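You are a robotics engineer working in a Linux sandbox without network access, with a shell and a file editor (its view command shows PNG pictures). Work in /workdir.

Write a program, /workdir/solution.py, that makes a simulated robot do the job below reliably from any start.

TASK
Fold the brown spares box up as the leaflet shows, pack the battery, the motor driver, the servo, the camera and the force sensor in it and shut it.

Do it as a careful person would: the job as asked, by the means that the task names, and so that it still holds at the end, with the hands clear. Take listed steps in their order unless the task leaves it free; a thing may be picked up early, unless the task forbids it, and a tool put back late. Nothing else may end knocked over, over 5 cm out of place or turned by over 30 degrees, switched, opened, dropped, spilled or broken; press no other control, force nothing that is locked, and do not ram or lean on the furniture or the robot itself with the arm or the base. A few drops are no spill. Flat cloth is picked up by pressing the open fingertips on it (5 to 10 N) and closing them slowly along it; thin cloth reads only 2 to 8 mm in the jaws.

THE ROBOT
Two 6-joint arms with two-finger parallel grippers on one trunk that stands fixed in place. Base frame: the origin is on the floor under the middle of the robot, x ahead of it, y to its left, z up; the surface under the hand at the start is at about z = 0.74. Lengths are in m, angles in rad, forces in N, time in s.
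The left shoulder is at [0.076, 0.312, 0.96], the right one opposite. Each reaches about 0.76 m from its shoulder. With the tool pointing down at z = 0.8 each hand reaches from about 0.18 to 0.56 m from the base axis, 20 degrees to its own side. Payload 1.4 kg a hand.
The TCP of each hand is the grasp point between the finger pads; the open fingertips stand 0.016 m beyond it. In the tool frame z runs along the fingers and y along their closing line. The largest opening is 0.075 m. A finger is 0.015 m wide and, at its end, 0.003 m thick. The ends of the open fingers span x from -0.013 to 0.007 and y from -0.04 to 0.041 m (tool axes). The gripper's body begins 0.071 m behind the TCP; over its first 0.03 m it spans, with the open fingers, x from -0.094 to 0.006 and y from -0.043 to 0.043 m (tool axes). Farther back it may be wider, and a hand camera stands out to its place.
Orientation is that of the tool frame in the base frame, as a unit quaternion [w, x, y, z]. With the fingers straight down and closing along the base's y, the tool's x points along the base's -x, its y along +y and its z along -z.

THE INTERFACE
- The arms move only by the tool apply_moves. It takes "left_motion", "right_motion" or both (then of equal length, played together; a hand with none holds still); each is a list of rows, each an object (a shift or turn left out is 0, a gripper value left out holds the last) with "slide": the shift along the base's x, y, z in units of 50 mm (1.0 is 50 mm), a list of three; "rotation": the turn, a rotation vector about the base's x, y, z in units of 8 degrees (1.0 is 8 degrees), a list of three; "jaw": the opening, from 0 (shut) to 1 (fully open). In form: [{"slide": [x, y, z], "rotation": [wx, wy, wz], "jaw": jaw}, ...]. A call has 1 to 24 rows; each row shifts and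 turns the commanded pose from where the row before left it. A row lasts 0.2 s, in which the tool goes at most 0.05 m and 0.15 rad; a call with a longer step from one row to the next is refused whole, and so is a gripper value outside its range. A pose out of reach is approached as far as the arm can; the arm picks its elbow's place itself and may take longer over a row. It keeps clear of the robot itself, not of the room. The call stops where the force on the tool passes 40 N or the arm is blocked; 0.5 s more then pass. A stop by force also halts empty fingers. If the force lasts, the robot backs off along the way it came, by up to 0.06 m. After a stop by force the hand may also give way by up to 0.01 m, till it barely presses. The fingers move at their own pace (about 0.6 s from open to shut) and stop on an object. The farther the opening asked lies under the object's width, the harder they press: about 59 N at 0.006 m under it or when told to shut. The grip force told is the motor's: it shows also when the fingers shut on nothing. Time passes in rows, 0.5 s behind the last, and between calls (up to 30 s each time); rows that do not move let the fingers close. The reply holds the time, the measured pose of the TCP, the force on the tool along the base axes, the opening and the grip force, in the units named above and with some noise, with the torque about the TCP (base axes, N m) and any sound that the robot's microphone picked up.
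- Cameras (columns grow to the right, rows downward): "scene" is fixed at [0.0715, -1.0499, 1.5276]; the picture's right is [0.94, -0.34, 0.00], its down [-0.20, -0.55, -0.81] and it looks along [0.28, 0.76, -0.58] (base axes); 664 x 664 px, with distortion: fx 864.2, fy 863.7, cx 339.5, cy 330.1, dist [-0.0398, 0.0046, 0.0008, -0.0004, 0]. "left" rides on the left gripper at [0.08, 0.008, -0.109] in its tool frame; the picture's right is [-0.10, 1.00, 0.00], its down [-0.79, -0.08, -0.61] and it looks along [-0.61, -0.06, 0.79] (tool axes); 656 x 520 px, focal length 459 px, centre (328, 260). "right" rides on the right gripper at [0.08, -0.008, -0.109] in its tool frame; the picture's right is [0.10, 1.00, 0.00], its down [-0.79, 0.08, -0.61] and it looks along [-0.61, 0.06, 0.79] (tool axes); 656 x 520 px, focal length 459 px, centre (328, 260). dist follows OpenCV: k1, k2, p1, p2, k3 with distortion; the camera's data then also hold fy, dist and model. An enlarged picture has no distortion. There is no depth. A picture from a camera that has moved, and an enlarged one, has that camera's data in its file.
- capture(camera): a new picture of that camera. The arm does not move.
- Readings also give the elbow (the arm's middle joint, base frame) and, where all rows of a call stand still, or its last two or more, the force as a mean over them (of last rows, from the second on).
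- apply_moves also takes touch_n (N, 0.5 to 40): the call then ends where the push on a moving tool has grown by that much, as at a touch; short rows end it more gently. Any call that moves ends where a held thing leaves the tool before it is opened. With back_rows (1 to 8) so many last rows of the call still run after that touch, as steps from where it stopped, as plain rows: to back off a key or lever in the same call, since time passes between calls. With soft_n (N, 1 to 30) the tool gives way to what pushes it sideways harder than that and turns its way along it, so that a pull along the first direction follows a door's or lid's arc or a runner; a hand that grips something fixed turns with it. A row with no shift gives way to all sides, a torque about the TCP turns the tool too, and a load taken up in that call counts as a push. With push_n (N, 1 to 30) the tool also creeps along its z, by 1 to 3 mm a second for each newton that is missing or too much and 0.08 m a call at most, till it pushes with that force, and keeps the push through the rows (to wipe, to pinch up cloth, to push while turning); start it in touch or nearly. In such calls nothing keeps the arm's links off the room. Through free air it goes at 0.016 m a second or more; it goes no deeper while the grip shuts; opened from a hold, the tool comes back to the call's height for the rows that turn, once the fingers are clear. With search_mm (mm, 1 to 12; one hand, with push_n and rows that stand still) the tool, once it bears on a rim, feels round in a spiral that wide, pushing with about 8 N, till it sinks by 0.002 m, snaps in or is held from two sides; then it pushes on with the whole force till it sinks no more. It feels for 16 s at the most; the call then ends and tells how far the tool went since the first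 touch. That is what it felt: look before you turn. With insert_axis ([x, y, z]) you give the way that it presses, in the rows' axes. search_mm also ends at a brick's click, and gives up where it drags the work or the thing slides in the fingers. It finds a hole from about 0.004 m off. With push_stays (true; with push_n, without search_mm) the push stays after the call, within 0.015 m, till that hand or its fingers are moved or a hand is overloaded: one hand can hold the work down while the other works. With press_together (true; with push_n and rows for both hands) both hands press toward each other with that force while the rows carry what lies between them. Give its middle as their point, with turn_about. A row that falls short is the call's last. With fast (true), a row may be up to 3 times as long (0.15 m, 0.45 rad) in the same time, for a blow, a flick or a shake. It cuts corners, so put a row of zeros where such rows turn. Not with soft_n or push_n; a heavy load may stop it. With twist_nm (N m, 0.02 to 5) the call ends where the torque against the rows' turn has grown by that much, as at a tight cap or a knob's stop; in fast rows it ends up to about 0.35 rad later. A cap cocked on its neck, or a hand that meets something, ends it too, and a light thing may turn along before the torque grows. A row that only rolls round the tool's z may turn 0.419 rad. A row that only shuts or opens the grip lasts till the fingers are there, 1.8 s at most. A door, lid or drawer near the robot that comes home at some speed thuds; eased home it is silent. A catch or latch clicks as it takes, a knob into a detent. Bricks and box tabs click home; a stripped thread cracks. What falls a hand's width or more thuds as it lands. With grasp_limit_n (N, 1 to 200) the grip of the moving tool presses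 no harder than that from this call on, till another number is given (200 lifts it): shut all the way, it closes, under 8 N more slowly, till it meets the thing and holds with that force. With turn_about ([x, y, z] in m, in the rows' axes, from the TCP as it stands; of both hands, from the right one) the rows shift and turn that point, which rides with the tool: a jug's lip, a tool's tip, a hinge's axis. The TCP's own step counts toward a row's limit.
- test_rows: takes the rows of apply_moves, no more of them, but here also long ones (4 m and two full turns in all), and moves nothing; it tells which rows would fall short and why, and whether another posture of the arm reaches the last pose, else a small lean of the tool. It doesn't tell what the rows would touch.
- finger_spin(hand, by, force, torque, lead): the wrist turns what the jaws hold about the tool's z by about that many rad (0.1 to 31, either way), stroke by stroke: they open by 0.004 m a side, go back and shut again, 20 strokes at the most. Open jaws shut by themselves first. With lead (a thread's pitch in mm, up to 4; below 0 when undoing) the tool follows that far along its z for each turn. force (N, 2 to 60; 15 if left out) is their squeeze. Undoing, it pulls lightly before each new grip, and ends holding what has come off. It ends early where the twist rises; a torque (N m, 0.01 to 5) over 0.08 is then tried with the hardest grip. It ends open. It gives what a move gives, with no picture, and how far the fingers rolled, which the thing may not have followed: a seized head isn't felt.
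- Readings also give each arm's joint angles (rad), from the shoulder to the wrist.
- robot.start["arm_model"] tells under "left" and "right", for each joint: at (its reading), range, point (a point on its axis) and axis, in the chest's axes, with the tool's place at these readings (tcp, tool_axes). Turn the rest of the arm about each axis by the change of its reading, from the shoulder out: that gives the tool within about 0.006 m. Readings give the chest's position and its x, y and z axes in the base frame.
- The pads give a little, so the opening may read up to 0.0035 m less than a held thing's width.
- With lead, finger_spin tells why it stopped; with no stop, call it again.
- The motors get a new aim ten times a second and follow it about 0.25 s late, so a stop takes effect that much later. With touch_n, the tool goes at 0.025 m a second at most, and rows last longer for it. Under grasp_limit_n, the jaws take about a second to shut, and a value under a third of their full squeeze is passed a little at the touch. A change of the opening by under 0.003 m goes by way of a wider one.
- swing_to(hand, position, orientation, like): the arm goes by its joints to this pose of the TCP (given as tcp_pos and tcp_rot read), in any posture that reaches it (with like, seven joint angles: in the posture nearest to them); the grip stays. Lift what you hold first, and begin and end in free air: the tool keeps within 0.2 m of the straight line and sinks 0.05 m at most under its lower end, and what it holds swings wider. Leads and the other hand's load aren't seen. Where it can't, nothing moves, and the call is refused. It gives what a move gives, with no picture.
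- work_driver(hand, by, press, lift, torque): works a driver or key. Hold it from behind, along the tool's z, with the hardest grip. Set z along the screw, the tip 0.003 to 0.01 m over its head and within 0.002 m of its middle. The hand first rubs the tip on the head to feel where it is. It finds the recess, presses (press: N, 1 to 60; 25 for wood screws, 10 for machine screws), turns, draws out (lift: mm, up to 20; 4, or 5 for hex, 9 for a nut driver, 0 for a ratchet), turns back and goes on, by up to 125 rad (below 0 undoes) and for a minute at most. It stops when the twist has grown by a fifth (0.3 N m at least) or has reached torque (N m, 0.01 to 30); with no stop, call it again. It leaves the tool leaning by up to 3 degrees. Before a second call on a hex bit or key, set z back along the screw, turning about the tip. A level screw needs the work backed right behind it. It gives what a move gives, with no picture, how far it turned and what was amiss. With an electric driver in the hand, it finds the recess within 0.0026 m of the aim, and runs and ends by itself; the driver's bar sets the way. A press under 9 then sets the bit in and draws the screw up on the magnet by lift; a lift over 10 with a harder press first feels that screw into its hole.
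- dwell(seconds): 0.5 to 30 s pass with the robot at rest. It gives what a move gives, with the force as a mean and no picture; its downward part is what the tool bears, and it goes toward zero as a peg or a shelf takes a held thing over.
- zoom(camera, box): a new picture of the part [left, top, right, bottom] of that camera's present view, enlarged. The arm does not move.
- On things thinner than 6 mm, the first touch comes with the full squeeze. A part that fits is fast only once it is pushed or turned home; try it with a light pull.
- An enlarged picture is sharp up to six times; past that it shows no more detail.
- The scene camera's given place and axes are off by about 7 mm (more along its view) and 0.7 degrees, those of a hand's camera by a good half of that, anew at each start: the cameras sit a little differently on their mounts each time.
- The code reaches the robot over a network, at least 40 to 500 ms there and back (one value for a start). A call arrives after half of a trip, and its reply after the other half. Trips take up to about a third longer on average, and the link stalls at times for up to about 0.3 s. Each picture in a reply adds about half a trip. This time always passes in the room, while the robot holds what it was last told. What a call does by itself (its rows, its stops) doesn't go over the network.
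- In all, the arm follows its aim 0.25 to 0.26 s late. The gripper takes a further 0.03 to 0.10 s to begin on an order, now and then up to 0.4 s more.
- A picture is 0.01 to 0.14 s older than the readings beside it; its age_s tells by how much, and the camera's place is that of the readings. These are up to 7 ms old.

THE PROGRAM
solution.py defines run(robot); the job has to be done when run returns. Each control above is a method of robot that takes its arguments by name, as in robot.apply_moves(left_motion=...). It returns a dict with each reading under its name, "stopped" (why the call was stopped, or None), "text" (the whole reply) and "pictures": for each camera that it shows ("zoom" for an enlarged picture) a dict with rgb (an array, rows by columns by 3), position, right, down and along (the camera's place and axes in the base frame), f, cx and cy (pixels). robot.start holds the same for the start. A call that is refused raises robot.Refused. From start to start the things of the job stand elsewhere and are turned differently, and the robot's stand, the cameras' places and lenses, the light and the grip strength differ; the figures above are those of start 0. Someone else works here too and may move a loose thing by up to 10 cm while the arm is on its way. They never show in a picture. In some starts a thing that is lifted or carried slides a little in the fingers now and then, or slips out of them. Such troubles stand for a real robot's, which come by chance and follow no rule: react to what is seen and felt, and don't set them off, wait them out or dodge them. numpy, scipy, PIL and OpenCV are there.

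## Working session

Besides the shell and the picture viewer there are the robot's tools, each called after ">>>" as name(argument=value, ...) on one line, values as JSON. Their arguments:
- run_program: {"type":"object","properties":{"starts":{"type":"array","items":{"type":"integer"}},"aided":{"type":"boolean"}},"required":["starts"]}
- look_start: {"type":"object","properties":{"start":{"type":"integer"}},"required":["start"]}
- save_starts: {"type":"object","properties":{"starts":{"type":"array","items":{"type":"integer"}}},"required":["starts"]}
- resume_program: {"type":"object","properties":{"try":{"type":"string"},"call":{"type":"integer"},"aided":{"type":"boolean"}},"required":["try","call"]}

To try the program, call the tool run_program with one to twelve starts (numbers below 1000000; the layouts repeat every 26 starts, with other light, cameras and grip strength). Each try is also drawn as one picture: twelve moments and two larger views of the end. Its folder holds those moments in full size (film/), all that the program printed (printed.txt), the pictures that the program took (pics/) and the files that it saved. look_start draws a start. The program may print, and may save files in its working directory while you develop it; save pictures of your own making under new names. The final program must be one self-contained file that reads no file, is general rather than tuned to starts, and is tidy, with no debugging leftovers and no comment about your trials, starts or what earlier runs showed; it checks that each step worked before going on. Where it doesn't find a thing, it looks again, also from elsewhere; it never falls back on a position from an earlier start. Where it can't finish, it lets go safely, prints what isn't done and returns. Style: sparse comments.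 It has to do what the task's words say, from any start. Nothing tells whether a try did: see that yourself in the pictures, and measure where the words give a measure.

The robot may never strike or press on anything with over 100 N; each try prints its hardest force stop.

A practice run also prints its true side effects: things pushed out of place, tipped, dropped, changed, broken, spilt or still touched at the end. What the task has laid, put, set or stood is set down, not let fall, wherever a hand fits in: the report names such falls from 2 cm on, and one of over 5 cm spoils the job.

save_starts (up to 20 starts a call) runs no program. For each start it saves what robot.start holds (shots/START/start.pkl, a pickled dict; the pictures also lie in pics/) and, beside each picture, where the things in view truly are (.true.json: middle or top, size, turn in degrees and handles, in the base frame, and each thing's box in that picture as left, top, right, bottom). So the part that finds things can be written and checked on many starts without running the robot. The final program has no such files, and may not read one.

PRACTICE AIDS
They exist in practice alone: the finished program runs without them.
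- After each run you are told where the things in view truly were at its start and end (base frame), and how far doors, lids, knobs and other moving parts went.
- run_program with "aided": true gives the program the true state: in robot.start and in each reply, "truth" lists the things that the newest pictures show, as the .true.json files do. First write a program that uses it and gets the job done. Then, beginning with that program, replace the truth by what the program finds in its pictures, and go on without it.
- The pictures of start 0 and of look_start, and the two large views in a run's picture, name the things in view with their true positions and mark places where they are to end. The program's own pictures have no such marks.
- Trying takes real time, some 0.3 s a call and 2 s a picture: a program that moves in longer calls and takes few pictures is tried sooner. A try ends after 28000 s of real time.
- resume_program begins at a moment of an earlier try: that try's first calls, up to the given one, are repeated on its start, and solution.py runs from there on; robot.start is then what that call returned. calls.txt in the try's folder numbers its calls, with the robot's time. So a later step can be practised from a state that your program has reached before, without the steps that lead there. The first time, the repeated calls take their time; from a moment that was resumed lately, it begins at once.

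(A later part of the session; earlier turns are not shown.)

View /workdir/runs/073_start1/film.png

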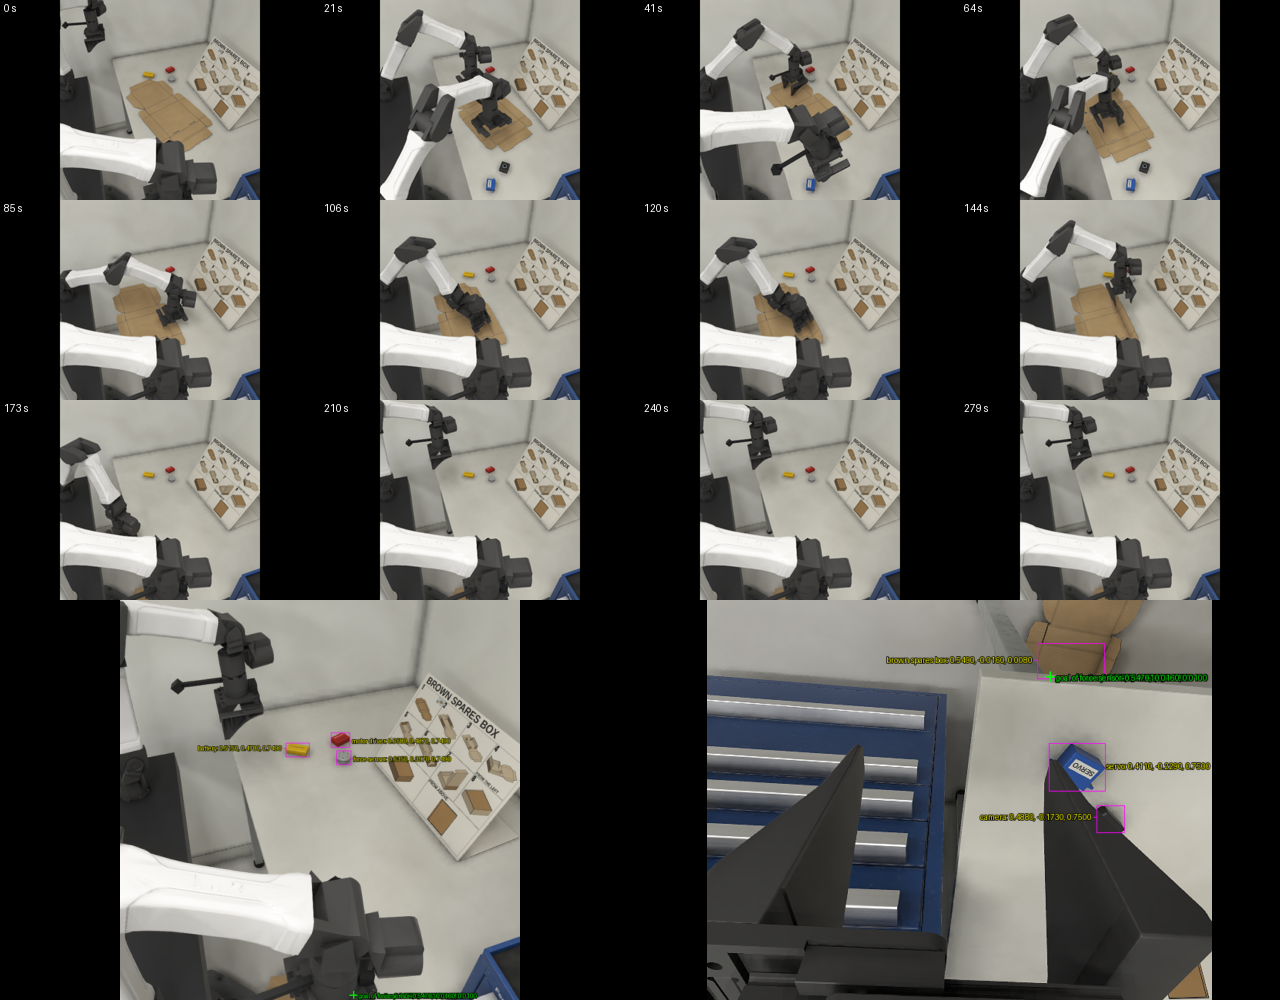

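```bash
cd /workdir && for s in 0 5 6; do echo == $s; W=120 ./lg 073_start$s | awk '/-14,-137,53|14,-137,53/&&!f{f=1} f&&c++<30' | sed 's/box [-0-9,]* *//' | awk '/,96 d/{print;exit}1'; done
```

```text
== 0
#177 t429 r -14,-137,53 d 2,-3,-3 F 6,-6,-1 w0.0 | fw=23 wt=40
#178 t431 r -14,-124,55 d 2,-4,-0 F -4,-6,2 w19.7 | fw=34 wt=64
#179 t432 r -14,-117,56 d 2,-1,1 F -4,-5,2 w39.6 | fw=49 wt=76 rfe=75
#180 t433 r -14,-106,56 d 2,-1,-1 F 5,-1,4 w48.0 | lfe=92 fw=64 wt=78 iw=11 rfe=94
#181 t435 r -14,-71,57 d 1,-1,2 F -3,-3,2 w47.0 | lfe=102 fw=88 wt=55 iw=7 rs=74 rfe=104
#182 t437 r -14,-68,41 d -1,1,12 F 4,-6,23 w42.8 | ls=81 lfe=116 fw=94 iw=26 rs=81 rfe=117
#183 t438 r -14,-68,41 d 1,2,11 F 4,-4,21 w42.2 | ls=83 wt=57 iw=29 rs=82
#184 t439 r -14,-69,41 d 1,2,10 F 5,-4,23 w42.2 | fw=93 wt=58 rfe=118
#185 t441 r -14,-71,57 d 1,2,0 F 4,-0,-0 w47.3 | ls=79 lfe=98 fw=88 wt=50 iw=16 rs=79 rfe=99
#186 t443 r -14,-68,41 d 0,-2,10 F 2,-6,20 w42.0 | ls=81 lfe=101 fw=92 wt=37 iw=54 rs=81 rfe=102
#187 t444 r -14,-69,41 d 0,-2,10 F 4,-4,19 w42.0 | wt=39
#188 t445 r -14,-69,40 d 0,-2,10 F 5,-4,20 w42.0 | ls=82 wt=41 rs=82
#189 t446 r -14,-69,39 d 0,-2,9 F 4,-4,19 w41.1 | ls=83 iw=60 rs=84
#190 t447 r -14,-69,36 d -0,-2,9 F 6,-4,21 w41.1 | lfe=100 wt=38 iw=68 rfe=101
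#191 t449 r -14,-70,34 d -1,-0,3 F 1,-1,10 w39.3 | ls=85 lfe=95 fw=90 wt=40 iw=81 rfe=93
#192 t450 r -14,-72,27 d -1,1,2 F -1,-1,8 w35.7 | lfe=92 fw=89 wt=51 iw=83 rs=85 rfe=92
#193 t452 r -14,-76,21 d -2,-1,6 F -0,-3,9 w22.4 | ls=86 fw=90 iw=102 rs=86
#194 t453 r -14,-84,17 d -2,2,7 F -1,-2,7 w15.9 | lfe=90 wt=59 iw=110 rfe=90
#195 t455 r -14,-87,15 d -3,3,7 F -1,-7,21 w10.3 | ls=88 wt=63 iw=116 rs=88
#196 t457 r -14,-89,17 d -3,5,5 F 1,-8,17 w13.1 | wt=71 iw=110
#197 t459 r -14,-85,24 d 1,1,-4 F 4,2,-3 w15.3 | wt=60 iw=112
#198 t461 r -14,-85,24 d 1,1,-2 F -2,-3,-2 w8.5 | /tilt1 bw=1 iw=120
#199 t463 r -14,-90,18 d 3,6,1 F 1,-10,11 w15.2 | wt=67 iw=113
#200 t466 r -14,-83,23 d 2,2,-3 F 5,4,-0 w18.1 | lfe=90 fw=89 wt=59 iw=107 rfe=90
#201 t468 r -14,-83,23 d 2,-1,-3 F 1,-0,-0 w8.3 | fw=90 wt=62 iw=117
#202 t470 r -14,-92,19 d -2,5,0 F 3,-10,12 w14.6 | /tilt1 wt=67 iw=113
#203 t474 r -14,-71,96 d 0,-1,-2 F 1,0,-2 w74.7 | ls=76 lfe=78 fw=52 wt=34 iw=61 rs=74 rfe=76
== 5
#183 t508 l 14,-137,53 d 0,-5,-4 F 0,-5,0 w0.2 | fw=20 wt=40 iw=16
#184 t509 l 14,-124,55 d -1,-5,-2 F 0,-5,1 w19.8 | fw=29 wt=66 iw=19
#185 t511 l 14,-117,56 d -1,-5,0 F 4,-4,2 w39.2 | fw=42 wt=75 lfe=70
#186 t512 l 14,-106,56 d -1,-5,-1 F -2,-2,3 w48.0 | rfe=91 fw=56 wt=78 iw=16 lfe=86
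#187 t514 l 14,-71,57 d 1,-2,2 F 5,-4,2 w47.1 | rfe=101 fw=82 wt=56 iw=11 lfe=97
#188 t516 l 14,-68,41 d 2,1,11 F -4,-3,24 w42.8 | rs=81 rfe=122 fw=94 wt=53 iw=31 lfe=115
#189 t518 l 14,-68,41 d 1,2,9 F -5,-2,21 w41.7 | rs=85 fw=92 wt=60
#190 t519 l 14,-69,39 d 2,2,10 F -5,-3,21 w41.5 | wt=62
#191 t520 l 14,-69,38 d 2,2,10 F -4,-4,24 w41.6 | rs=86 rfe=123 wt=63
#192 t522 l 14,-69,37 d 2,2,11 F -4,-2,23 w40.6 | wt=64
#193 t525 l 14,-71,57 d 1,-0,1 F -1,-0,1 w46.7 | rs=78 rfe=95 fw=86 wt=50 iw=18 lfe=90
#194 t527 l 14,-68,41 d 1,-2,4 F -1,-4,12 w42.3 | rs=86 rfe=102 fw=91 iw=57 lfe=96
#195 t528 l 14,-70,35 d 0,-0,1 F 0,-0,5 w39.5 | rs=87 rfe=94 wt=71 iw=51 lfe=94
#196 t530 l 14,-72,24 d 2,0,-0 F -3,1,4 w32.1 | rfe=90 fw=88 wt=72 iw=71 lfe=90
   !! 197 ['stopped in row 1 (left hand): the held thing left the tool
#197 t532 l 14,-76,21 d 3,-1,2 F 2,2,3 w25.0 | wt=71 iw=85
#198 t534 l 14,-84,17 d 2,3,5 F -3,0,8 w15.4 | rfe=91 fw=91 wt=72 iw=98 lfe=91
#199 t536 l 14,-87,15 d 2,4,5 F -4,-4,21 w10.6 | rfe=90 wt=69 iw=111 lfe=90
#200 t538 l 14,-89,17 d 2,6,3 F -3,-7,18 w13.5 | rs=88 wt=74 iw=107
#201 t540 l 14,-85,24 d -2,2,-3 F 2,0,0 w15.2 | fw=90 wt=63 iw=108
#202 t543 l 14,-85,24 d -1,2,-2 F -1,-1,-0 w8.7 | fw=90 iw=117
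#203 t546 l 14,-90,18 d -1,5,-0 F -3,-8,17 w16.1 | wt=68 iw=112
#204 t548 l 14,-83,23 d -2,3,-2 F -1,2,-2 w17.6 | fw=89 wt=57 iw=108
#205 t551 l 14,-83,23 d -2,-0,-2 F 5,-2,-0 w8.2 | fw=90 wt=61 iw=118
#206 t554 l 14,-92,19 d -1,5,-1 F -9,-3,15 w18.2 | wt=65 iw=115
#207 t558 l 14,-71,96 d -0,-1,-3 F -1,0,-1 w74.8 | rs=73 rbe=91 rfe=77 fw=51 wt=35 iw=62 lfe=78
== 6
#160 t442 r -14,-137,53 d 1,-4,-4 F 0,-4,-1 w0.1 | fw=20 wt=41
#161 t444 r -14,-124,55 d 1,-6,-1 F -2,-5,1 w19.5 | fw=31 wt=64 iw=13
#162 t445 r -14,-117,56 d 1,-5,-0 F -3,-5,2 w39.3 | fw=42 wt=80
#163 t446 r -14,-106,56 d 1,-3,-1 F 3,-2,4 w48.0 | lfe=92 fw=58 wt=83 iw=10 rfe=94
#164 t449 r -14,-71,57 d 2,1,2 F 1,-3,4 w47.0 | ls=72 lfe=104 fw=86 wt=59 iw=6 rfe=107
#165 t451 r -14,-68,41 d -1,3,11 F -2,-6,31 w42.9 | ls=74 lfe=127 fw=98 wt=50 iw=17 rfe=128 rs=73
#166 t452 r -14,-68,41 d -1,3,10 F -0,-3,28 w42.2 | lfe=129 wt=52 rfe=130
#167 t454 r -14,-69,41 d -1,4,10 F -1,-4,28 w42.1 | ls=76 lfe=130 wt=54 rfe=131 rs=75
#168 t456 r -14,-71,57 d 1,1,1 F 1,-1,1 w47.3 | ls=72 lfe=106 fw=88 wt=56 iw=8 rfe=107 rs=72
#169 t458 r -14,-68,41 d -1,2,11 F -2,-6,30 w42.7 | ls=74 lfe=126 fw=98 wt=49 iw=19 rfe=124 rs=75
#170 t460 r -14,-68,41 d -1,3,10 F -0,-4,28 w41.9 | ls=76 lfe=128 wt=52 rfe=127 rs=76
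#171 t461 r -14,-69,40 d -1,3,10 F -0,-4,30 w41.9 | lfe=129 wt=54 rfe=128
#172 t463 r -14,-71,57 d 1,2,1 F 3,-0,-1 w46.9 | ls=73 lfe=106 fw=88 iw=10 rfe=106 rs=72
#173 t465 r -14,-68,41 d -2,1,12 F -2,-7,32 w42.4 | ls=76 lfe=118 fw=96 wt=43 iw=27 rfe=120 rs=75
#174 t466 r -14,-68,41 d -1,1,11 F -0,-5,30 w42.4 | lfe=119 wt=45 rfe=121
#175 t468 r -14,-69,41 d -1,2,10 F 0,-5,28 w42.5 | ls=78 lfe=120 wt=47 rfe=122 rs=77
#176 t470 r -14,-71,57 d 1,2,0 F 0,-1,2 w46.7 | ls=75 lfe=102 fw=87 wt=52 iw=15 rfe=104 rs=73
#177 t472 r -14,-68,41 d -2,1,11 F -0,-6,28 w42.2 | lfe=121 fw=96 wt=43 iw=28 rfe=119 rs=76
#178 t473 r -14,-68,41 d -1,2,11 F -0,-5,28 w42.2 | ls=76 lfe=122 wt=46 rfe=120 rs=77
STOPPED the inner wall sticks on the ears
#179 t477 l -1,54,80 d -0,1,-1 F 3,-2,-1 w74.8 r -14,-68,80 d 1,0,-1 F 1,0,-1 w54.7 | ls=73 lfe=81 fw=65 wt
#180 t478 l -1,54,80 d 1,1,-1 F -2,1,-0 w74.8 | 
#181 t479 r -14,-68,80 d 0,1,-0 F 2,1,-1 w54.7 | 
#183 t486 r -112,-35,131 d 1,1,-1 F 1,1,-2 w74.5 | lfe=78 fw=55 wt=43 iw=13 rfe=78
  #184 fit 157/332 .3 fw=79~2(55) wt=45~7(43) iw=45~7(13) rs=75~1 rfe=76~10(78) rbe=14~4 ls=74~1(73) lfe=92
#186 t497 l 0,60,43 d -0,0,1 F -3,1,1 w74.8 | 
  #187 fit 136/151 .8 fw=62~1(55) iw=29~2(13)
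#188 t501 l 0,60,3 d 0,-1,-0 F 2,-1,6 w74.7 | 
#189 t502 l -2,12,3 d -0,2,0 F -2,4,7 w74.2 | fw=53
#190 t505 l 0,59,93 d 2,-0,-2 F 3,0,-1 w74.7 | 
```

```bash
cd /workdir && wc -l src/* && cat src/g_fold.py
```

```text
  121 src/a_geom.py
   91 src/b_view.py
  341 src/c_box.py
  158 src/c_parts.py
  269 src/d_arm.py
  249 src/e_bench.py
  148 src/f_move.py
  398 src/g_fold.py
  152 src/h_job.py
 1927 total
# Folding.

BACK = ("back wall", "lid", "flap")


def spot(names, angles, radius, off=0.0):
    """A place on the last of a chain of panels, or off its outer face, in the frame of the first crease."""
    lengths, slopes = [*(PANELS[name].width for name in names[:-1]), radius], np.cumsum(angles)
    return lengths @ cosd(slopes) + off * sind(slopes[-1]), lengths @ sind(slopes) - off * cosd(slopes[-1])


class Stance:
    """A hand with its jaws across a crease. Places are in mm in the crease's frame; a positive lean is inward."""

    def __init__(self, box, arm, name, along, flip, sway):
        self.box, self.arm, self.name, self.along = box, arm, name, -along * np.sign(flip)
        self.grip = rx(sway) @ rz(flip) @ DOWN
        self.cost = 0.25 * abs(sway) + 0.06 * abs(along)
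        self.renew()

    def renew(self):
        self.hinge = self.box.hinge(self.name)
        return self

    def at(self, x, z, lean, beside=0.0):
        return self.hinge @ mm(x, self.along, z) @ ry(-lean) @ mm(beside) @ self.grip


class Folder(Mover):
    def nearer(self, end):
        """The hand on the side of the lid (1) or of the front wall (-1)."""
        return self.left if end * self.box.pose[1, 1] > 0 else self.right

    def stances(self, name, arms, sways):
        places = (14,) if "wall" in name else (0, -25, 25) if "wing" in name else (0, -25, 25, -50, 50)
        stances = [Stance(self.box, arm, name, *rest) for arm in arms for rest in itertools.product(places, (90, -90), sways)]
        return sorted(stances, key=lambda stance: stance.cost)

    def bear(self, arm, newtons):
        """Presses down until the reading shows about that force."""
        (arm if arm.push.any() else arm.press(0.6 * newtons)).go()
        for _ in range(4):
            lack = newtons - arm.force[2]
            if -7 < lack < 4:
                break
            more = np.clip(0.7 * lack - arm.push[2], 0.3 * newtons, 1.5 * newtons) / -arm.push[2]
            arm.to(arm.goal, speed=0.05, push=more * arm.push).go()

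    def hold_for(self, worker, ways, spots, later=()):
        """Pins the blank with the other hand at one of the spots and returns which way then suits the worker."""
        holder, standing, swept, holds = self.rig.other(worker), self.standing(later), [], []
        for number, (cost, opening, way) in enumerate(ways):
            if len(swept) < 12 and all(self.possible(worker, pose, opening, other=False) for pose in way):
                swept.append((cost, np.concatenate([worker.balls(worker.believed(pose), opening) for pose in way]), number))
        styles = [*((0.2 * abs(lean), 75, ry(lean)) for lean in (0, -15, 15, -30, 30)), (25, 0, rx(20)), (25, 0, rx(-20))]
        for (cost, x, y), yaw, (extra, opening, lean) in itertools.product(spots, range(0, 360, 30), styles):
            place = mm(x, y, 3) @ rz(yaw) @ lean @ DOWN
            pose = self.box.pose @ place
            if all(self.possible(holder, mm(z=z) @ pose, opening + 10, False, standing) for z in (0, 40)):
                holds.append((cost + extra, holder.balls(holder.believed(pose), opening), place, opening))
        if holder.push.any() and self.possible(holder, holder.goal, holder.opening, False, standing):
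            holds.append((-25, holder.balls(holder.believed(holder.goal)), None, None))
        if not swept or not holds:
            raise OutOfReach("the hands cannot both reach the blank")
        (_, one, number), (_, two, place, opening) = min(itertools.product(swept, holds), key=lambda pair: (
            pair[0][0] + pair[1][0] + 2000 * max(0, 0.038 - apart(pair[0][1], pair[1][1]))))
        print('hold', len(swept), len(holds), f'{apart(one, two):.3f}', ways[number][0], opening)
        if place is not None:
            self.let_go(worker)
            self.let_go(holder)
            self.confirm(self.travel(holder.jaw(opening), mm(z=40) @ self.box.pose @ place))
            self.bear(holder.land(self.box.pose @ place), 22)
        return number

    def drag_grip(self, arm, end, places):
        standing = self.standing()
        for _, x, y, yaw, lean in sorted((abs(lean) + 0.1 * np.hypot(x, y - places[0]), x, y, yaw, lean) for x, y, yaw, lean
                                         in itertools.product((0, -45, 45), places, range(0, 360, 30), (0, -15, 15, -30, 30))):
            grip = mm(x, y, 3) @ rz(yaw) @ ry(lean) @ DOWN
            poses = [mm(z=z) @ pose @ grip for pose in (self.box.pose, end) for z in (0, 40)]
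            if all(arm.slack(pose) > 6 and self.possible(arm, pose, 75) for pose in poses) and self.possible(arm, poses[0], 85, cloud=standing):
                return grip
        return None

    def drag(self, goal):
        """Slides the blank toward the goal under lightly pressed fingertips; turning it takes both hands."""
        box, off = self.box, gap(self.box.pose, goal)
        for arm in self.arms:
            self.let_go(arm)
        teams = [{self.nearer(1): (240, 275, 210), self.nearer(-1): (-45, -20)}] * int(abs(off[5]) > 0.07)
        for team, share in itertools.product(teams + [{arm: (60, 0, 120, 200)} for arm in self.arms], (1, 0.5)):
            end = nudged(box.pose, share * off * (1, 1, 0, 0, 0, len(team) - 1))
            grips = {arm: self.drag_grip(arm, end, places) for arm, places in team.items()}
            if all(grip is not None for grip in grips.values()):
                break
        else:
            raise Failed("the blank is out of reach")
        for arm, grip in grips.items():
            self.confirm(self.travel(arm.jaw(75), mm(z=40) @ box.pose @ grip, end @ grip))
            arm.land(box.pose @ grip).press(7).go()
        self.lost = True
        aims = {arm: end @ inv(box.pose) @ arm.pose for arm in team}
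        for _ in range(3):
            for arm, grip in grips.items():
                lag = gap(arm.pose, aims[arm])[:2]
                arm.to(end @ grip, speed=0.08, push=arm.push + np.r_[200 * lag / max(1, np.linalg.norm(lag) / 0.012), 0])
            self.rig.play()
            lags = np.array([gap(arm.pose, aims[arm])[:2] for arm in team])
            box.pose = shift(*-lags.mean(0)) @ end
            if np.abs(lags).max() < 0.006:
                break
        for arm in team:
            here = shift(*gap(arm.goal, arm.pose)[:2]) @ arm.goal
            arm.to(here).to(self.within_reach(arm, mm(z=90) @ here))
        self.look(arm, 0.03, 8)

    def solo(self, name, approach, leaning, leans, opening):
        """For work with one hand: the stance that gets farthest through the leans, and the last lean that it reaches."""
        for arm in self.arms:
            self.let_go(arm)
        best = (-np.inf, None, None)
        for stance in self.stances(name, self.arms, (0, -8, 8, -16, 16)):
            arm = stance.arm
            if best[0] < leans[-1] + 3 - stance.cost and all(self.possible(arm, stance.at(*place), opening) for place in approach):
                reached = list(itertools.takewhile(lambda lean: self.possible(arm, stance.at(*leaning(lean)), opening), leans))
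                if reached:
                    ease = min(15, *(arm.slack(stance.at(*place)) for place in (*approach, leaning(reached[-1])))) / 5
                    best = max(best, (reached[-1] - stance.cost + ease, stance, reached[-1]), key=lambda entry: entry[0])
        _, stance, lean = best
        if stance is None:
            raise OutOfReach(f"the {name} is out of reach")
        print('solo', name, stance.arm.name, stance.along, stance.cost, lean)
        self.confirm(self.travel(stance.arm.jaw(75), stance.at(*approach[0]), stance.at(*leaning(lean))))
        return stance.arm, stance.renew(), lean

    def pry(self, name):
        """Lifts a flat panel's edge: one finger holds the blank down, the other bites the edge, the hand rolls."""
        width = PANELS[name].width
        arm, stance, lean = self.solo(name, [(width - 32, 28, -4)], lambda lean: (width - 70, 1.5, lean, 36), range(2, 39, 4), 75)
        self.bear(arm.land(stance.at(width - 32, 0.5, -3.5)), 23)
        arm.jaw(width + 4).step(stance.at(width - 32, 0, -2)).wait(2).go(grasp_limit_n=15)
        heel, behind = width - 32 - arm.width / 2, arm.width - width
        for roll in np.linspace(0, lean, 7)[1:]:
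            span = np.sqrt(width ** 2 - (behind * sind(roll)) ** 2) + behind * cosd(roll)
            arm.step(stance.at(heel, 1 - roll / 9, roll, span / 2)).jaw(width - 10)
        self.box.expect(name, 16, 6)
        arm.wait(2).go()
        arm.press(10).jaw(75).to(stance.at(heel, 1, lean / 2, 37.5), push=arm.push)
        self.look(arm.to(stance.at(width - 32, 35, 0)).go(grasp_limit_n=200), 0.02, 5)

    def bend(self, name):
        """Shuts the jaws on a pried panel so that it stands between them, and folds it over with the wrist."""
        box, width = self.box, PANELS[name].width

        def edge():
            return width * cosd(box.angle[name]) + 7 * (box.angle[name] > 35), width * sind(box.angle[name])

        def holding(angle, radius=width - 18):
            return radius * cosd(angle), radius * sind(angle), angle - 90

        x, z = edge()
        arm, stance, lean = self.solo(name, [(x + 5, z + 20, -8, -37), (x + 5, 0, -8, -22)], lambda lean: holding(90 + lean), range(5, 36, 5), 40)
        x, z = edge()
        depth = min(z, 18)
        over = [stance.at(*holding(90 + lean * share, width - depth)) for share in (0, 0.5, 1)]
        arm.jaw(45).to(stance.at(x + 5, z + 12, -8, -22)).land(stance.at(x + 5 - depth * sind(8), z - depth, -8, -22))
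        arm.jaw(36).to(stance.at(x - depth * sind(8), z - depth, -8, -16), speed=0.12, push=(0, 0, -2))
        for slope, opening in ((35, 30), (48, 22), (60, 15), (72, 9), (84, 4)):
            if slope > box.angle[name]:
                arm.jaw(opening).step(stance.at(width * cosd(slope), width * sind(slope) - depth, 0, 1.5 - opening / 2)).wait(1)
        box.expect(name, 55, 10)
        arm.jaw(0).to(*over, speed=0.06, push=(0, 0, -3)).wait(2).go()
        arm.to(over[0], stance.at(*holding(82, width - depth)), push=(0, 0, -3)).jaw(4, 1).jaw(8, 1).jaw(12, 1).jaw(75, 2)
        self.look(arm.to(self.within_reach(arm, stance.at(8, width + 35, 0))), 0.025, 6)

    def crease(self, name, angle, seconds):
        """Pins the blank with one finger, draws the other over the standing panel and leans on it with that one."""
        box, width = self.box, PANELS[name].width
        heel = min(4 - width, width * cosd(min(box.angle[name], 72)) - 70)
        most = atand((width - 10) * sind(135), (width - 10) * cosd(135) - heel)
        arm, stance, lean = self.solo(name, [(heel + 4, width + 16, 6, 37.5)], lambda lean: (heel, 1.5, lean, 37 - lean / 2),
                                      np.linspace(12, min(most, 36), 7), 70)

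        def astride(opening, roll):
            arm.jaw(opening).step(stance.at(heel, 1.5, roll, opening / 2))

        self.bear(arm.to(stance.at(heel + 4, 20, 6, 37.5)).land(stance.at(heel, 1.5, 6, 37.5)), 20)
        box.expect(name, 0.56 * angle, 10)
        for ear in NAMES:
            if PANELS[ear].parent == name:
                box.expect(ear, -8, 8)
        span, radius = -heel * sind([130, lean]) / sind(130 - lean)
        way = list(zip(np.linspace(70, span, 8), np.minimum(np.arange(12, 60, 5), lean)))
        for slope in np.linspace(130, angle, int((angle - 120) / 5))[1:]:
            x, z = radius * cosd(slope) - heel, radius * sind(slope)
            way.append((np.hypot(x, z), min(lean, atand(z, x))))
        for step in way:
            astride(*step)
        with contextlib.suppress(Stopped):
            arm.go()
            self.rig.rest(seconds)
        print('held', self.rig.robot.news(), heel, lean)
        arm.press(12)
        for step in (*way[:7:-1], *zip(np.minimum(np.linspace(span, 90, 6)[1:], 75), np.linspace(lean, 4, 5))):
            astride(*step)
        self.look(arm.to(stance.at(heel + 8, 15, 2, 37.5), self.within_reach(arm, stance.at(0, width + 35, 0))), 0.025, 6)

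    def fold_ear(self, name, short, seconds):
        """Leads the ear round with one finger until it is that short of its side wall, which the other finger backs."""
        box, end, side = self.box, 1 if "back" in name else -1, PANELS[name].parent
        arm, slope, start = self.nearer(end), box.angle[side], min(box.angle[name], 90) - 36
        bow = [(7 + 38 * cosd(a), 42 * sind(a)) for a in (start, *np.linspace(start + 25, 110, 5))] + [(-26, 33, 1)]

        def place(lean, flip, sway, out, inward, backing=9):
            opening = max(0, inward + backing)
            x, z = spot([side], [slope], 28, -inward)
            hinge = box.pose @ mm(y=end * (83.3 + out)) @ inv(box.pose) @ box.hinge(side)
            return opening, hinge @ mm(x, 0, z) @ ry(max(0, out) / 4 - lean) @ mm(opening / 2) @ rx(sway) @ rz(flip) @ DOWN

        def lead(way):
            for (before, last), (opening, pose) in zip(way, way[1:]):
                arm.jaw((before + opening) / 2).step(blend(last, pose, 0.5)).jaw(opening).step(pose)
            return arm

        styles = sorted((0.5 * abs(lean) + abs(sway - 26), slope - 90 + lean, flip, sway * end * (1 if "left" in name else -1))
                        for lean, flip, sway in itertools.product((0, 8, 16, 24, -8), (90, -90), (26, 20, 32, 10)))
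        ways = [(cost, 40, [mm(z=z) @ place(*style, *point)[1] for z, point in ((35, bow[0]), (0, bow[0]), (0, bow[-1]), (0, (-28, 0)))])
                for cost, *style in styles]
        _, *style = styles[self.hold_for(arm, ways, [(0.05 * y, x, -end * y) for x in (-35, 0, 35) for y in (30, 115, 160)])]
        round_about = [place(*style, *point) for point in bow]
        self.travel(arm.jaw(0), mm(z=35) @ round_about[0][1]).jaw(round_about[0][0]).to(round_about[0][1], speed=0.12).go()
        box.expect(name, 92 - short, 8)
        lead(round_about).go()
        arm.jaw(short and short + 6).to(place(*style, -28, short + 6, 0)[1]).wait(int(seconds / ROW)).go(grasp_limit_n=12)
        lead([(arm.width, arm.goal), *round_about[:-4:-1]])
        arm.to(self.within_reach(arm, mm(z=50) @ arm.goal)).go(grasp_limit_n=200)

    def roll_front(self):
        """Sweeps the front wall up with the back of one finger, bending the wall top well over on the way."""
        box, arm = self.box, self.nearer(-1)
        stances = self.stances("front wall", [arm], (0, -10, 10))
        places = ((100, 0, -42), (-20, 70, -30, 25), (-20, 45, 0), (-5, 15, 12))
        ways = [(stance.cost, 42, [stance.at(*place) for place in places]) for stance in stances]
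        stance = stances[self.hold_for(arm, ways, [(abs(x) / 5 + y / 4, x, y) for x in (-30, 0, 30) for y in (42, 55)])]
        x, z = spot(FRONT, [box.angle[name] for name in FRONT], 46)
        self.confirm(self.travel(arm.jaw(75), stance.renew().at(x - 25, z + 40, -20)))
        stance.renew()
        now = [box.angle[name] for name in FRONT]
        for name, angle in zip(FRONT, (45, 40, 40)):
            box.expect(name, angle, 10)
        x, z = spot(FRONT, now, 46)
        start = (x + 5, max(z - 14, -0.5)) if sum(now) < 67 else spot(FRONT, now, 26, 12)
        arm.jaw(0).to(stance.at(start[0] + 8, max(z, start[1]) + 15, -42)).land(stance.at(*start, -42)).go()
        for angles in [now] * int(sum(now) < 40) + [(0, 25, 20), (8, 38, 24)]:
            x, z = spot(FRONT, np.maximum(angles, now), 46)
            if now[0] < 20:
                arm.to(stance.at(x - 9, max(z - 14, 0), -42), speed=0.05).go()
        for *angles, lean, opening in ((18, 48, 25, -28, 0), (28, 68, 26, -15, 20), (40, 78, 26, -8, 40), (56, 76, 24, -14, 48)):
            if angles[0] > min(now[0], 50):
                push = -3 * stance.hinge[:3, :3] @ (cosd(angles[0]), 0, sind(angles[0]))
                arm.jaw(opening).to(stance.at(*spot(FRONT, np.maximum(angles, now), 30, 3), lean, opening / 2), speed=0.06, push=push).go()
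        arm.to(stance.at(22, 38, -34, -24), speed=0.06, push=-2 * stance.hinge[:3, 0])
        self.tuck_front(stance)

    def tuck_front(self, stance):
        """Works the inner wall down over the ears, easing off to let them slip forward, until the tabs click home."""
        arm, clicks, outward, last = stance.arm, self.rig.clicks, stance.hinge[:3, 0], 0
        for _ in range(15):
            z = (inv(stance.hinge) @ arm.pose)[2, 3] * 1000
            dip = np.degrees(np.arcsin(np.clip((51 - z) / 36, -1, 1)))
            if dip > 35:
                break
            if z > last - 1:
                arm.jaw(47).to(stance.at(3, 40, -40, -23.5), speed=0.08, push=-2 * outward).go()
                last = np.inf
            else:
                opening, last = 9 + 34 * cosd(dip + 14), z
                arm.jaw(opening).to(stance.at(3, min(z - 11, 40), 0, -opening / 2), speed=0.04, push=(0, 0, -5)).go()
        else:
            raise Stopped("the inner wall sticks on the ears")
        arm.jaw(22).to(stance.at(0, 20, 3, -11), speed=0.03, push=(0, 0, -3)).go()
        arm.jaw(0).to(stance.at(-8.5, 15, 6, 6), speed=0.03).wait(2).go(grasp_limit_n=15)
        for lean, opening in ((10, 0), (17, 0), (4, 15), (4, 0), (20, 0), (0, 18), (0, 0), (24, 0)):
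            if self.rig.clicks < clicks + 2:
                pose = self.within_reach(arm, stance.at(-8, 12 if lean > 5 else 22, lean, (5 + 20 * sind(lean)) / cosd(lean)))
                arm.jaw(opening).to(pose, push=(0, 0, -8 * (lean > 5))).wait(1).go(grasp_limit_n=200)
        if self.rig.clicks > clicks:
            self.box.lock()
        arm.jaw(30).to(stance.at(-3.5, 18, 0)).wait(1).jaw(75).to(stance.at(-20, 24, 0))
        arm.to(self.within_reach(arm, stance.at(-15, 95, 0))).go()
        self.let_go(self.rig.other(arm))
        self.park(self.rig.other(arm))
        self.look(arm)

    def raise_back(self):
        """Swings the back wall up by the flap, keeping the lid taut so that only the lower crease gives."""
        box, arm = self.box, self.nearer(1)

        def on_flap():
            now = [box.angle[name] for name in BACK]
            lean = np.clip(sum(now) - 90, -20, 15)
            return *spot(BACK, (*now[:2], lean + 90 - sum(now[:2])), 20), lean

        def raised(angle):
            lean = min(angle, angle / 10 + 18) - 20
            return *spot(BACK, (angle, 4, lean + 86 - angle), 20 + angle / 40), lean

        stances = self.stances("back wall", [arm], (0, -10, 10, -20, 20, -30, 30))
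        ways = [(stance.cost, 20, [stance.at(*place) for place in (on_flap(), raised(50), raised(75), raised(93))]) for stance in stances]
        spots = [(abs(x) / 5 - y / 4, x, y) for x in (-30, 0, 30) for y in (0, -18, -36)]
        stance = stances[self.hold_for(arm, ways, spots, {"back wall": 90, "lid": 8, "flap": 10})]
        self.confirm(self.travel(arm.jaw(75), mm(z=45) @ stance.renew().at(*on_flap())))
        arm.jaw(50).to(stance.renew().at(*on_flap()), speed=0.1).jaw(0, 3).go()
        angles = np.arange(93, box.angle["back wall"] + box.angle["lid"] + 3, -12)[::-1]
        for name, angle in zip(BACK, (36, 0, 37)):
            box.expect(name, angle, 8)
        for angle in angles:
            arm.to(stance.at(*raised(angle)), speed=0.09, push=4 * stance.hinge[:3, :3] @ (cosd(angle), 0, sind(angle))).go()
        self.rig.rest(1)
        arm.to(*(stance.at(*raised(angle)) for angle in (78, 60)), stance.at(*on_flap())).jaw(75, 3).go()
        arm.to(self.within_reach(arm, mm(z=50) @ arm.goal)).go()
        self.let_go(self.rig.other(arm))

    def stance_for(self, name, arm, places, opening):
        for stance in self.stances(name, [arm], (0, -10, 10, -20, 20)):
            if all(self.possible(arm, stance.at(*place), opening) for place in places):
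                return stance
        raise OutOfReach("the lid is out of reach")

    def shut(self):
        """One hand stops the box while the other brings the lid over and stays astride its crease."""
        box, now = self.box, [self.box.angle[name] for name in BACK[:2]]
        coming = [(*spot(BACK[:2], now, radius, off), -45) for radius, off in ((170, 35), (55, 14))]
        pushing = [(opening, (*spot(BACK[:2], np.maximum(angles, now), 53 + angles[1] / 10, 3), -45, opening / 2))
                   for *angles, opening in ((50, 4, 20), (70, 8, 45), (90, 12, 62), (90, 32, 62), (90, 48, 62))]
        if sum(now) > 120:
            coming, pushing = [(10, 125, -38), (10, 100, -38)], [(62, (12, 55, -38, -31))]
        front = self.stance_for("front wall", self.nearer(-1), [(5, 0, -42), (30, 97, 0), (-34, 65, -36), (-28, 133, 0)], 0)
        back = self.stance_for("back wall", self.nearer(1), [*coming, pushing[-1][1], (-3, 35, -16, -31)], 62)
        stop, arm, forward = front.arm, back.arm, front.hinge[:3, 0]
        self.travel(arm.jaw(0), back.at(*coming[0])).go()
        self.confirm(self.travel(stop.jaw(75), front.at(45, 90, -25)))
        front.renew(), back.renew()
        self.bear(stop.jaw(0).to(front.at(30, 40, -42)).land(front.at(5, -0.5, -42)), 16)
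        box.expect("back wall", 86, 2)
        box.expect("lid", 71, 5)
        box.expect("flap", box.angle["flap"], 4)
        arm.to(back.at(*coming[1])).go()
        for opening, place in pushing:
            arm.jaw(opening).to(back.at(*place), speed=0.06, push=2 * forward).go()
        arm.to(back.at(-2, 36, -38, -31), speed=0.05, push=2 * forward).go()
        arm.to(back.at(-2, 35, -15, -31), speed=0.05, push=2 * forward + (0, 0, -3)).wait(3).go()
        arm.to(back.at(-1, 35, -38, -31), speed=0.05, push=forward + (0, 0, -2)).go()
        self.look(stop.to(front.at(14, 10, -42), front.at(48, 45, -30), front.at(40, 130, -25)))
        if self.lost or box.angle["back wall"] + box.angle["lid"] < 146:
            raise Stopped("the lid would not come down")
        self.tuck_flap(front.renew(), back.renew())

    def tuck_flap(self, front, back):
        """Creases the flap by its edge, then takes the lid's corner between the fingers and leads the flap in."""
        box, arm, stay, forward = self.box, front.arm, back.arm, front.hinge[:3, 0]
        lid, flap = box.angle["lid"] + box.angle["back wall"] - 87, min(box.angle["flap"], 62)

        def at_edge(lid, flap, off=0):
            x, z = spot(BACK, (87, lid, flap), 40)
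            return front.at(off - 168 - x, z - 9, min(0, 20 - 0.42 * flap))

        def astride(lid, flap, above, off=2):
            (x, z), (flap_x, flap_z) = spot(BACK[:2], (87, lid), 137, above), spot(BACK, (87, lid, flap), 21, off)
            arm.jaw(np.hypot(flap_x - x, flap_z - z))
            return front.at(-173 - (x + flap_x) / 2, (z + flap_z) / 2, atand(flap_z - z, x - flap_x))

        def lean_on(pose, newtons, down=0.0):
            stay.to(stay.goal, push=(1 + newtons / 3) * forward + (0, 0, -2))
            arm.to(pose, speed=0.05, push=-newtons * (forward + (0, 0, down))).go()

        arm.to(at_edge(lid, flap, 14)).go()
        box.expect("flap", 62, 15)
        for *angles, newtons in ((lid, flap, 0), ((lid + 72) / 2, (flap + 80) / 2, 1.5), (72, 85, 3), (72, 110, 4), (71, 135, 5)):
            lean_on(at_edge(*angles), newtons)
        stay.wait(5).to(stay.goal, push=forward + (0, 0, -2))
        arm.wait(4).to(at_edge(72, 85, 5), at_edge(70, 55, 10), front.at(15, 130, -15)).go()
        arm.to(mm(z=20) @ astride(lid, 62, 8, 12)).to(astride(lid, 62, 8, 12)).go()
        box.expect("lid", 71, 8)
        for *place, newtons in ((lid, 62, 7, 0), (71, 88, 6, 3), (71, 116, 4, 5), (77, 116, 2, 5), (84, 106, 2, 5)):
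            lean_on(astride(*place), newtons, 0.4)
        if height(arm.pose) > height(arm.goal) + 9:
            raise Stopped("the flap sits on the front wall")
        stay.to(stay.goal, push=forward + (0, 0, -2))
        for lid, opening, lean in ((84, 45, -20), (87, 60, -10), (92.5, 60, -10)):
            x, z = spot(BACK[:2], (87, lid), 137, 2)
            arm.jaw(opening).to(front.at(-173 - x, z, lean, opening / 2), speed=0.05, push=(0, 0, -3)).go()
        stay.to(back.at(8, 60, -38, -31), back.at(25, 110, -30)).go()
        box.expect("lid", 91, 6)
        box.expect("flap", 88, 2)
        self.look(arm.jaw(75).to(self.within_reach(arm, front.at(20, 140, -15))))
```

```bash
cd /workdir && cat src/h_job.py
```

```text
# The job.

class Job(Folder):
    def lay_out(self):
        """Takes the bench to reach as far as the things on it, and picks the blank's working place."""
        blank, parts = self.box.cloud(), np.array([part.pose[:3, 3] for part in self.parts])
        low, high = np.r_[blank, parts].min(0), np.r_[blank, parts].max(0)
        edge = min(parts[:, 0].min() - 0.03, blank[:, 0].min() + 0.025)
        self.blocks = [np.array([(low[0] + 0.12, -2, 0), (2, low[1] - 0.08, 0.98)]), np.array([(-1, max(high[1] + 0.13, 0.55), 0), (2, 2, 2)])]
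        self.spots = np.array([(x, y, TABLE) for x in np.arange(max(edge + 0.035, 0.25), 0.61, 0.02)
                               for y in np.arange(low[1] + 0.005, max(high[1], 0.48), 0.02) if x < blank[:, 0].max() - 0.03 or y > 0.36])
        facing, x = np.sign(self.box.pose[1, 1]), np.clip(edge + 0.08, 0.375, 0.395)
        least = low[1] + (0.29 if facing > 0 else 0.4)

        def cost(y):
            self.site = on_table(x, y, 90 - 90 * facing)
            return 300 * abs(y - 0.03 * facing) + 1500 * max(0, least - y) + np.clip(-600 * self.room(parts), 0, 12).sum()

        cost(min(np.arange(-0.03, 0.085, 0.01), key=cost))
        print('site', self.site[:2, 3] * 1000, self.room(parts) * 1000, parts[:, :2].ravel() * 1000)

    def room(self, points):
        """By how much a part at each point would be clear of the work on the blank and of its way there."""
        outline = np.r_[RIM[::3], GRID[::5]]
        work = apply(self.site, np.r_[outline, [(x, -0.215, 0) for x in (-0.02, 0.02)]])
        way = np.concatenate([apply(blend(self.box.pose, self.site, share), outline) for share in (0.25, 0.5, 0.75)])
        return np.min([np.linalg.norm(points[:, None] - cloud, axis=2).min(1) - margin for cloud, margin in ((work, 0.07), (way, 0.04))], axis=0)

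    def make_room(self, allowed):
        """Sets parts that lie in the way aside."""
        for part in self.parts:
            def better_spots():
                here, others = part.pose[:3, 3], np.array([other.pose[:3, 3] for other in self.parts if other is not part])
                room = np.minimum(self.room(self.spots), np.linalg.norm(self.spots[:, None] - others, axis=2).min(1) - 0.08)
                reach = np.hypot(self.spots[:, 0] - 0.06, self.spots[:, 1] - 0.3 * np.sign(here[1]))
                costs = np.linalg.norm(self.spots - here, axis=1) - 12 * np.minimum(room, 0.015) + 5 * np.maximum(reach - 0.5, 0)
                now = self.room(here[None])[0]
                return [self.spots[i] for i in np.argsort(costs)[:3] if now < -allowed and room[i] > now + 0.018 and reach[i] < 0.58]

            def step(attempt):
                self.move(part, [(2 * i, shift(*spot) @ rz(yaw)) for i, spot in enumerate(spots) for yaw in range(0, 360, 30)])
                spots.clear()

            spots = better_spots()
            self.insist(f"the {part.name} would not be set aside", lambda: not spots, step, settled=False)

    def insist(self, complaint, done, step, tries=5, settled=True):
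        """Repeats a step, with the blank at its working place, until it has worked."""
        cramped = False
        for attempt in range(tries):
            try:
                if done():
                    return
                if cramped:
                    self.drag(shift(-0.01 * (attempt % 3)) @ self.site)
                elif settled:
                    self.settle()
                cramped = False
                step(attempt)
            except Stopped as e:
                print('STOPPED', e)
                self.back_off()
            except OutOfReach as e:
                print('REACH', e)
                cramped = True
        if not done():
            raise Failed(complaint)

    def settle(self):
        def placed():
            self.measured()
            off = gap(self.box.pose, self.site)
            return abs(off[0]) < 0.028 and abs(off[1]) < 0.035 and abs(off[5]) < 0.15

        self.make_room(0.035)
        self.insist("the blank would not slide into place", placed, lambda attempt: self.drag(self.site), 8, False)

    def lift_edge(self, name):
        self.insist(f"the {name} would not lift", lambda: PANELS[name].width * sind(min(self.measured(name), 90)) > 10.5,
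                    lambda attempt: self.pry(name), tries=9)

    def raise_panel(self, name):
        def step(attempt):
            self.lift_edge(name)
            self.bend(name)

        self.insist(f"the {name} would not rise", lambda: self.measured(name) > 42, step)

    def stand_up(self, name, least, angle):
        self.raise_panel(name)
        self.insist(f"the {name} would not stay up", lambda: self.measured(name) > least,
                    lambda attempt: self.crease(name, angle + attempt, 2 + attempt))

    def turn_in(self, name):
        least, short = (86, 0) if "back" in name else (55, 26)
        self.insist(f"the {name} would not stay in", lambda: self.box.angle[name] > 45 and self.measured(name) > least,
                    lambda attempt: self.fold_ear(name, short, 1.5 + attempt))

    def prepare(self):
        self.survey()
        self.lay_out()
        self.make_room(0.005)

    def fold_tray(self):
        for name in ("right side", "left side"):
            self.stand_up(name, 71, 140)
        for name in (*FRONT_EARS, "right back ear", "left back ear"):
            self.turn_in(name)
        self.lift_edge("inner wall")
        self.insist("the inner wall's tabs would not go home", lambda: self.box.locked, lambda attempt: self.roll_front(), tries=4)

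    def fold_lid(self):
        for name in ("left wing", "right wing"):
            self.stand_up(name, 89, 175)
        self.raise_panel("flap")
        for name in ("left wing", "right wing", "left back ear", "right back ear"):
            self.box.expect(name, self.box.angle[name], 0.1)
        self.insist("the back wall would not rise", lambda: self.measured("back wall") > 28, lambda attempt: self.raise_back(), tries=4)

    def fill(self):
        for part in self.parts:
            self.insist(f"the {part.name} would not go in", lambda: part.packed, lambda attempt: self.pack(part), 7, False)

    def close(self):
        self.insist("the lid would not shut", lambda: self.measured("back wall") + self.measured("lid") > 174,
                    lambda attempt: self.shut(), settled=False)

    def retire(self):
        for arm in self.arms:
            if arm.load:
                free = self.spots[self.room(self.spots) > -0.02]
                spots = free[np.argsort(np.linalg.norm(free - arm.pose[:3, 3], axis=1))[:6]]
                self.put(arm, [(0, shift(*spot) @ rz(yaw)) for spot in spots for yaw in range(0, 360, 30)], False)
            self.let_go(arm)
        for arm in self.arms:
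            self.park(arm).go()


def run(robot):
    job = Job(robot)
    steps = [("find the blank and the parts", job.prepare), ("fold the tray", job.fold_tray), ("fold the lid", job.fold_lid),
             ("pack the parts", job.fill), ("shut the box", job.close)]
    try:
        while steps:
            steps[0][1]()
            steps.pop(0)
        print("The box is folded, packed and shut.")
    except (Failed, robot.Refused) as trouble:
        print(f"Stopped, as {trouble}. Not done: {', '.join(name for name, _ in steps)}.")
        job.back_off()
    with contextlib.suppress(Failed, robot.Refused):
        job.retire()
```

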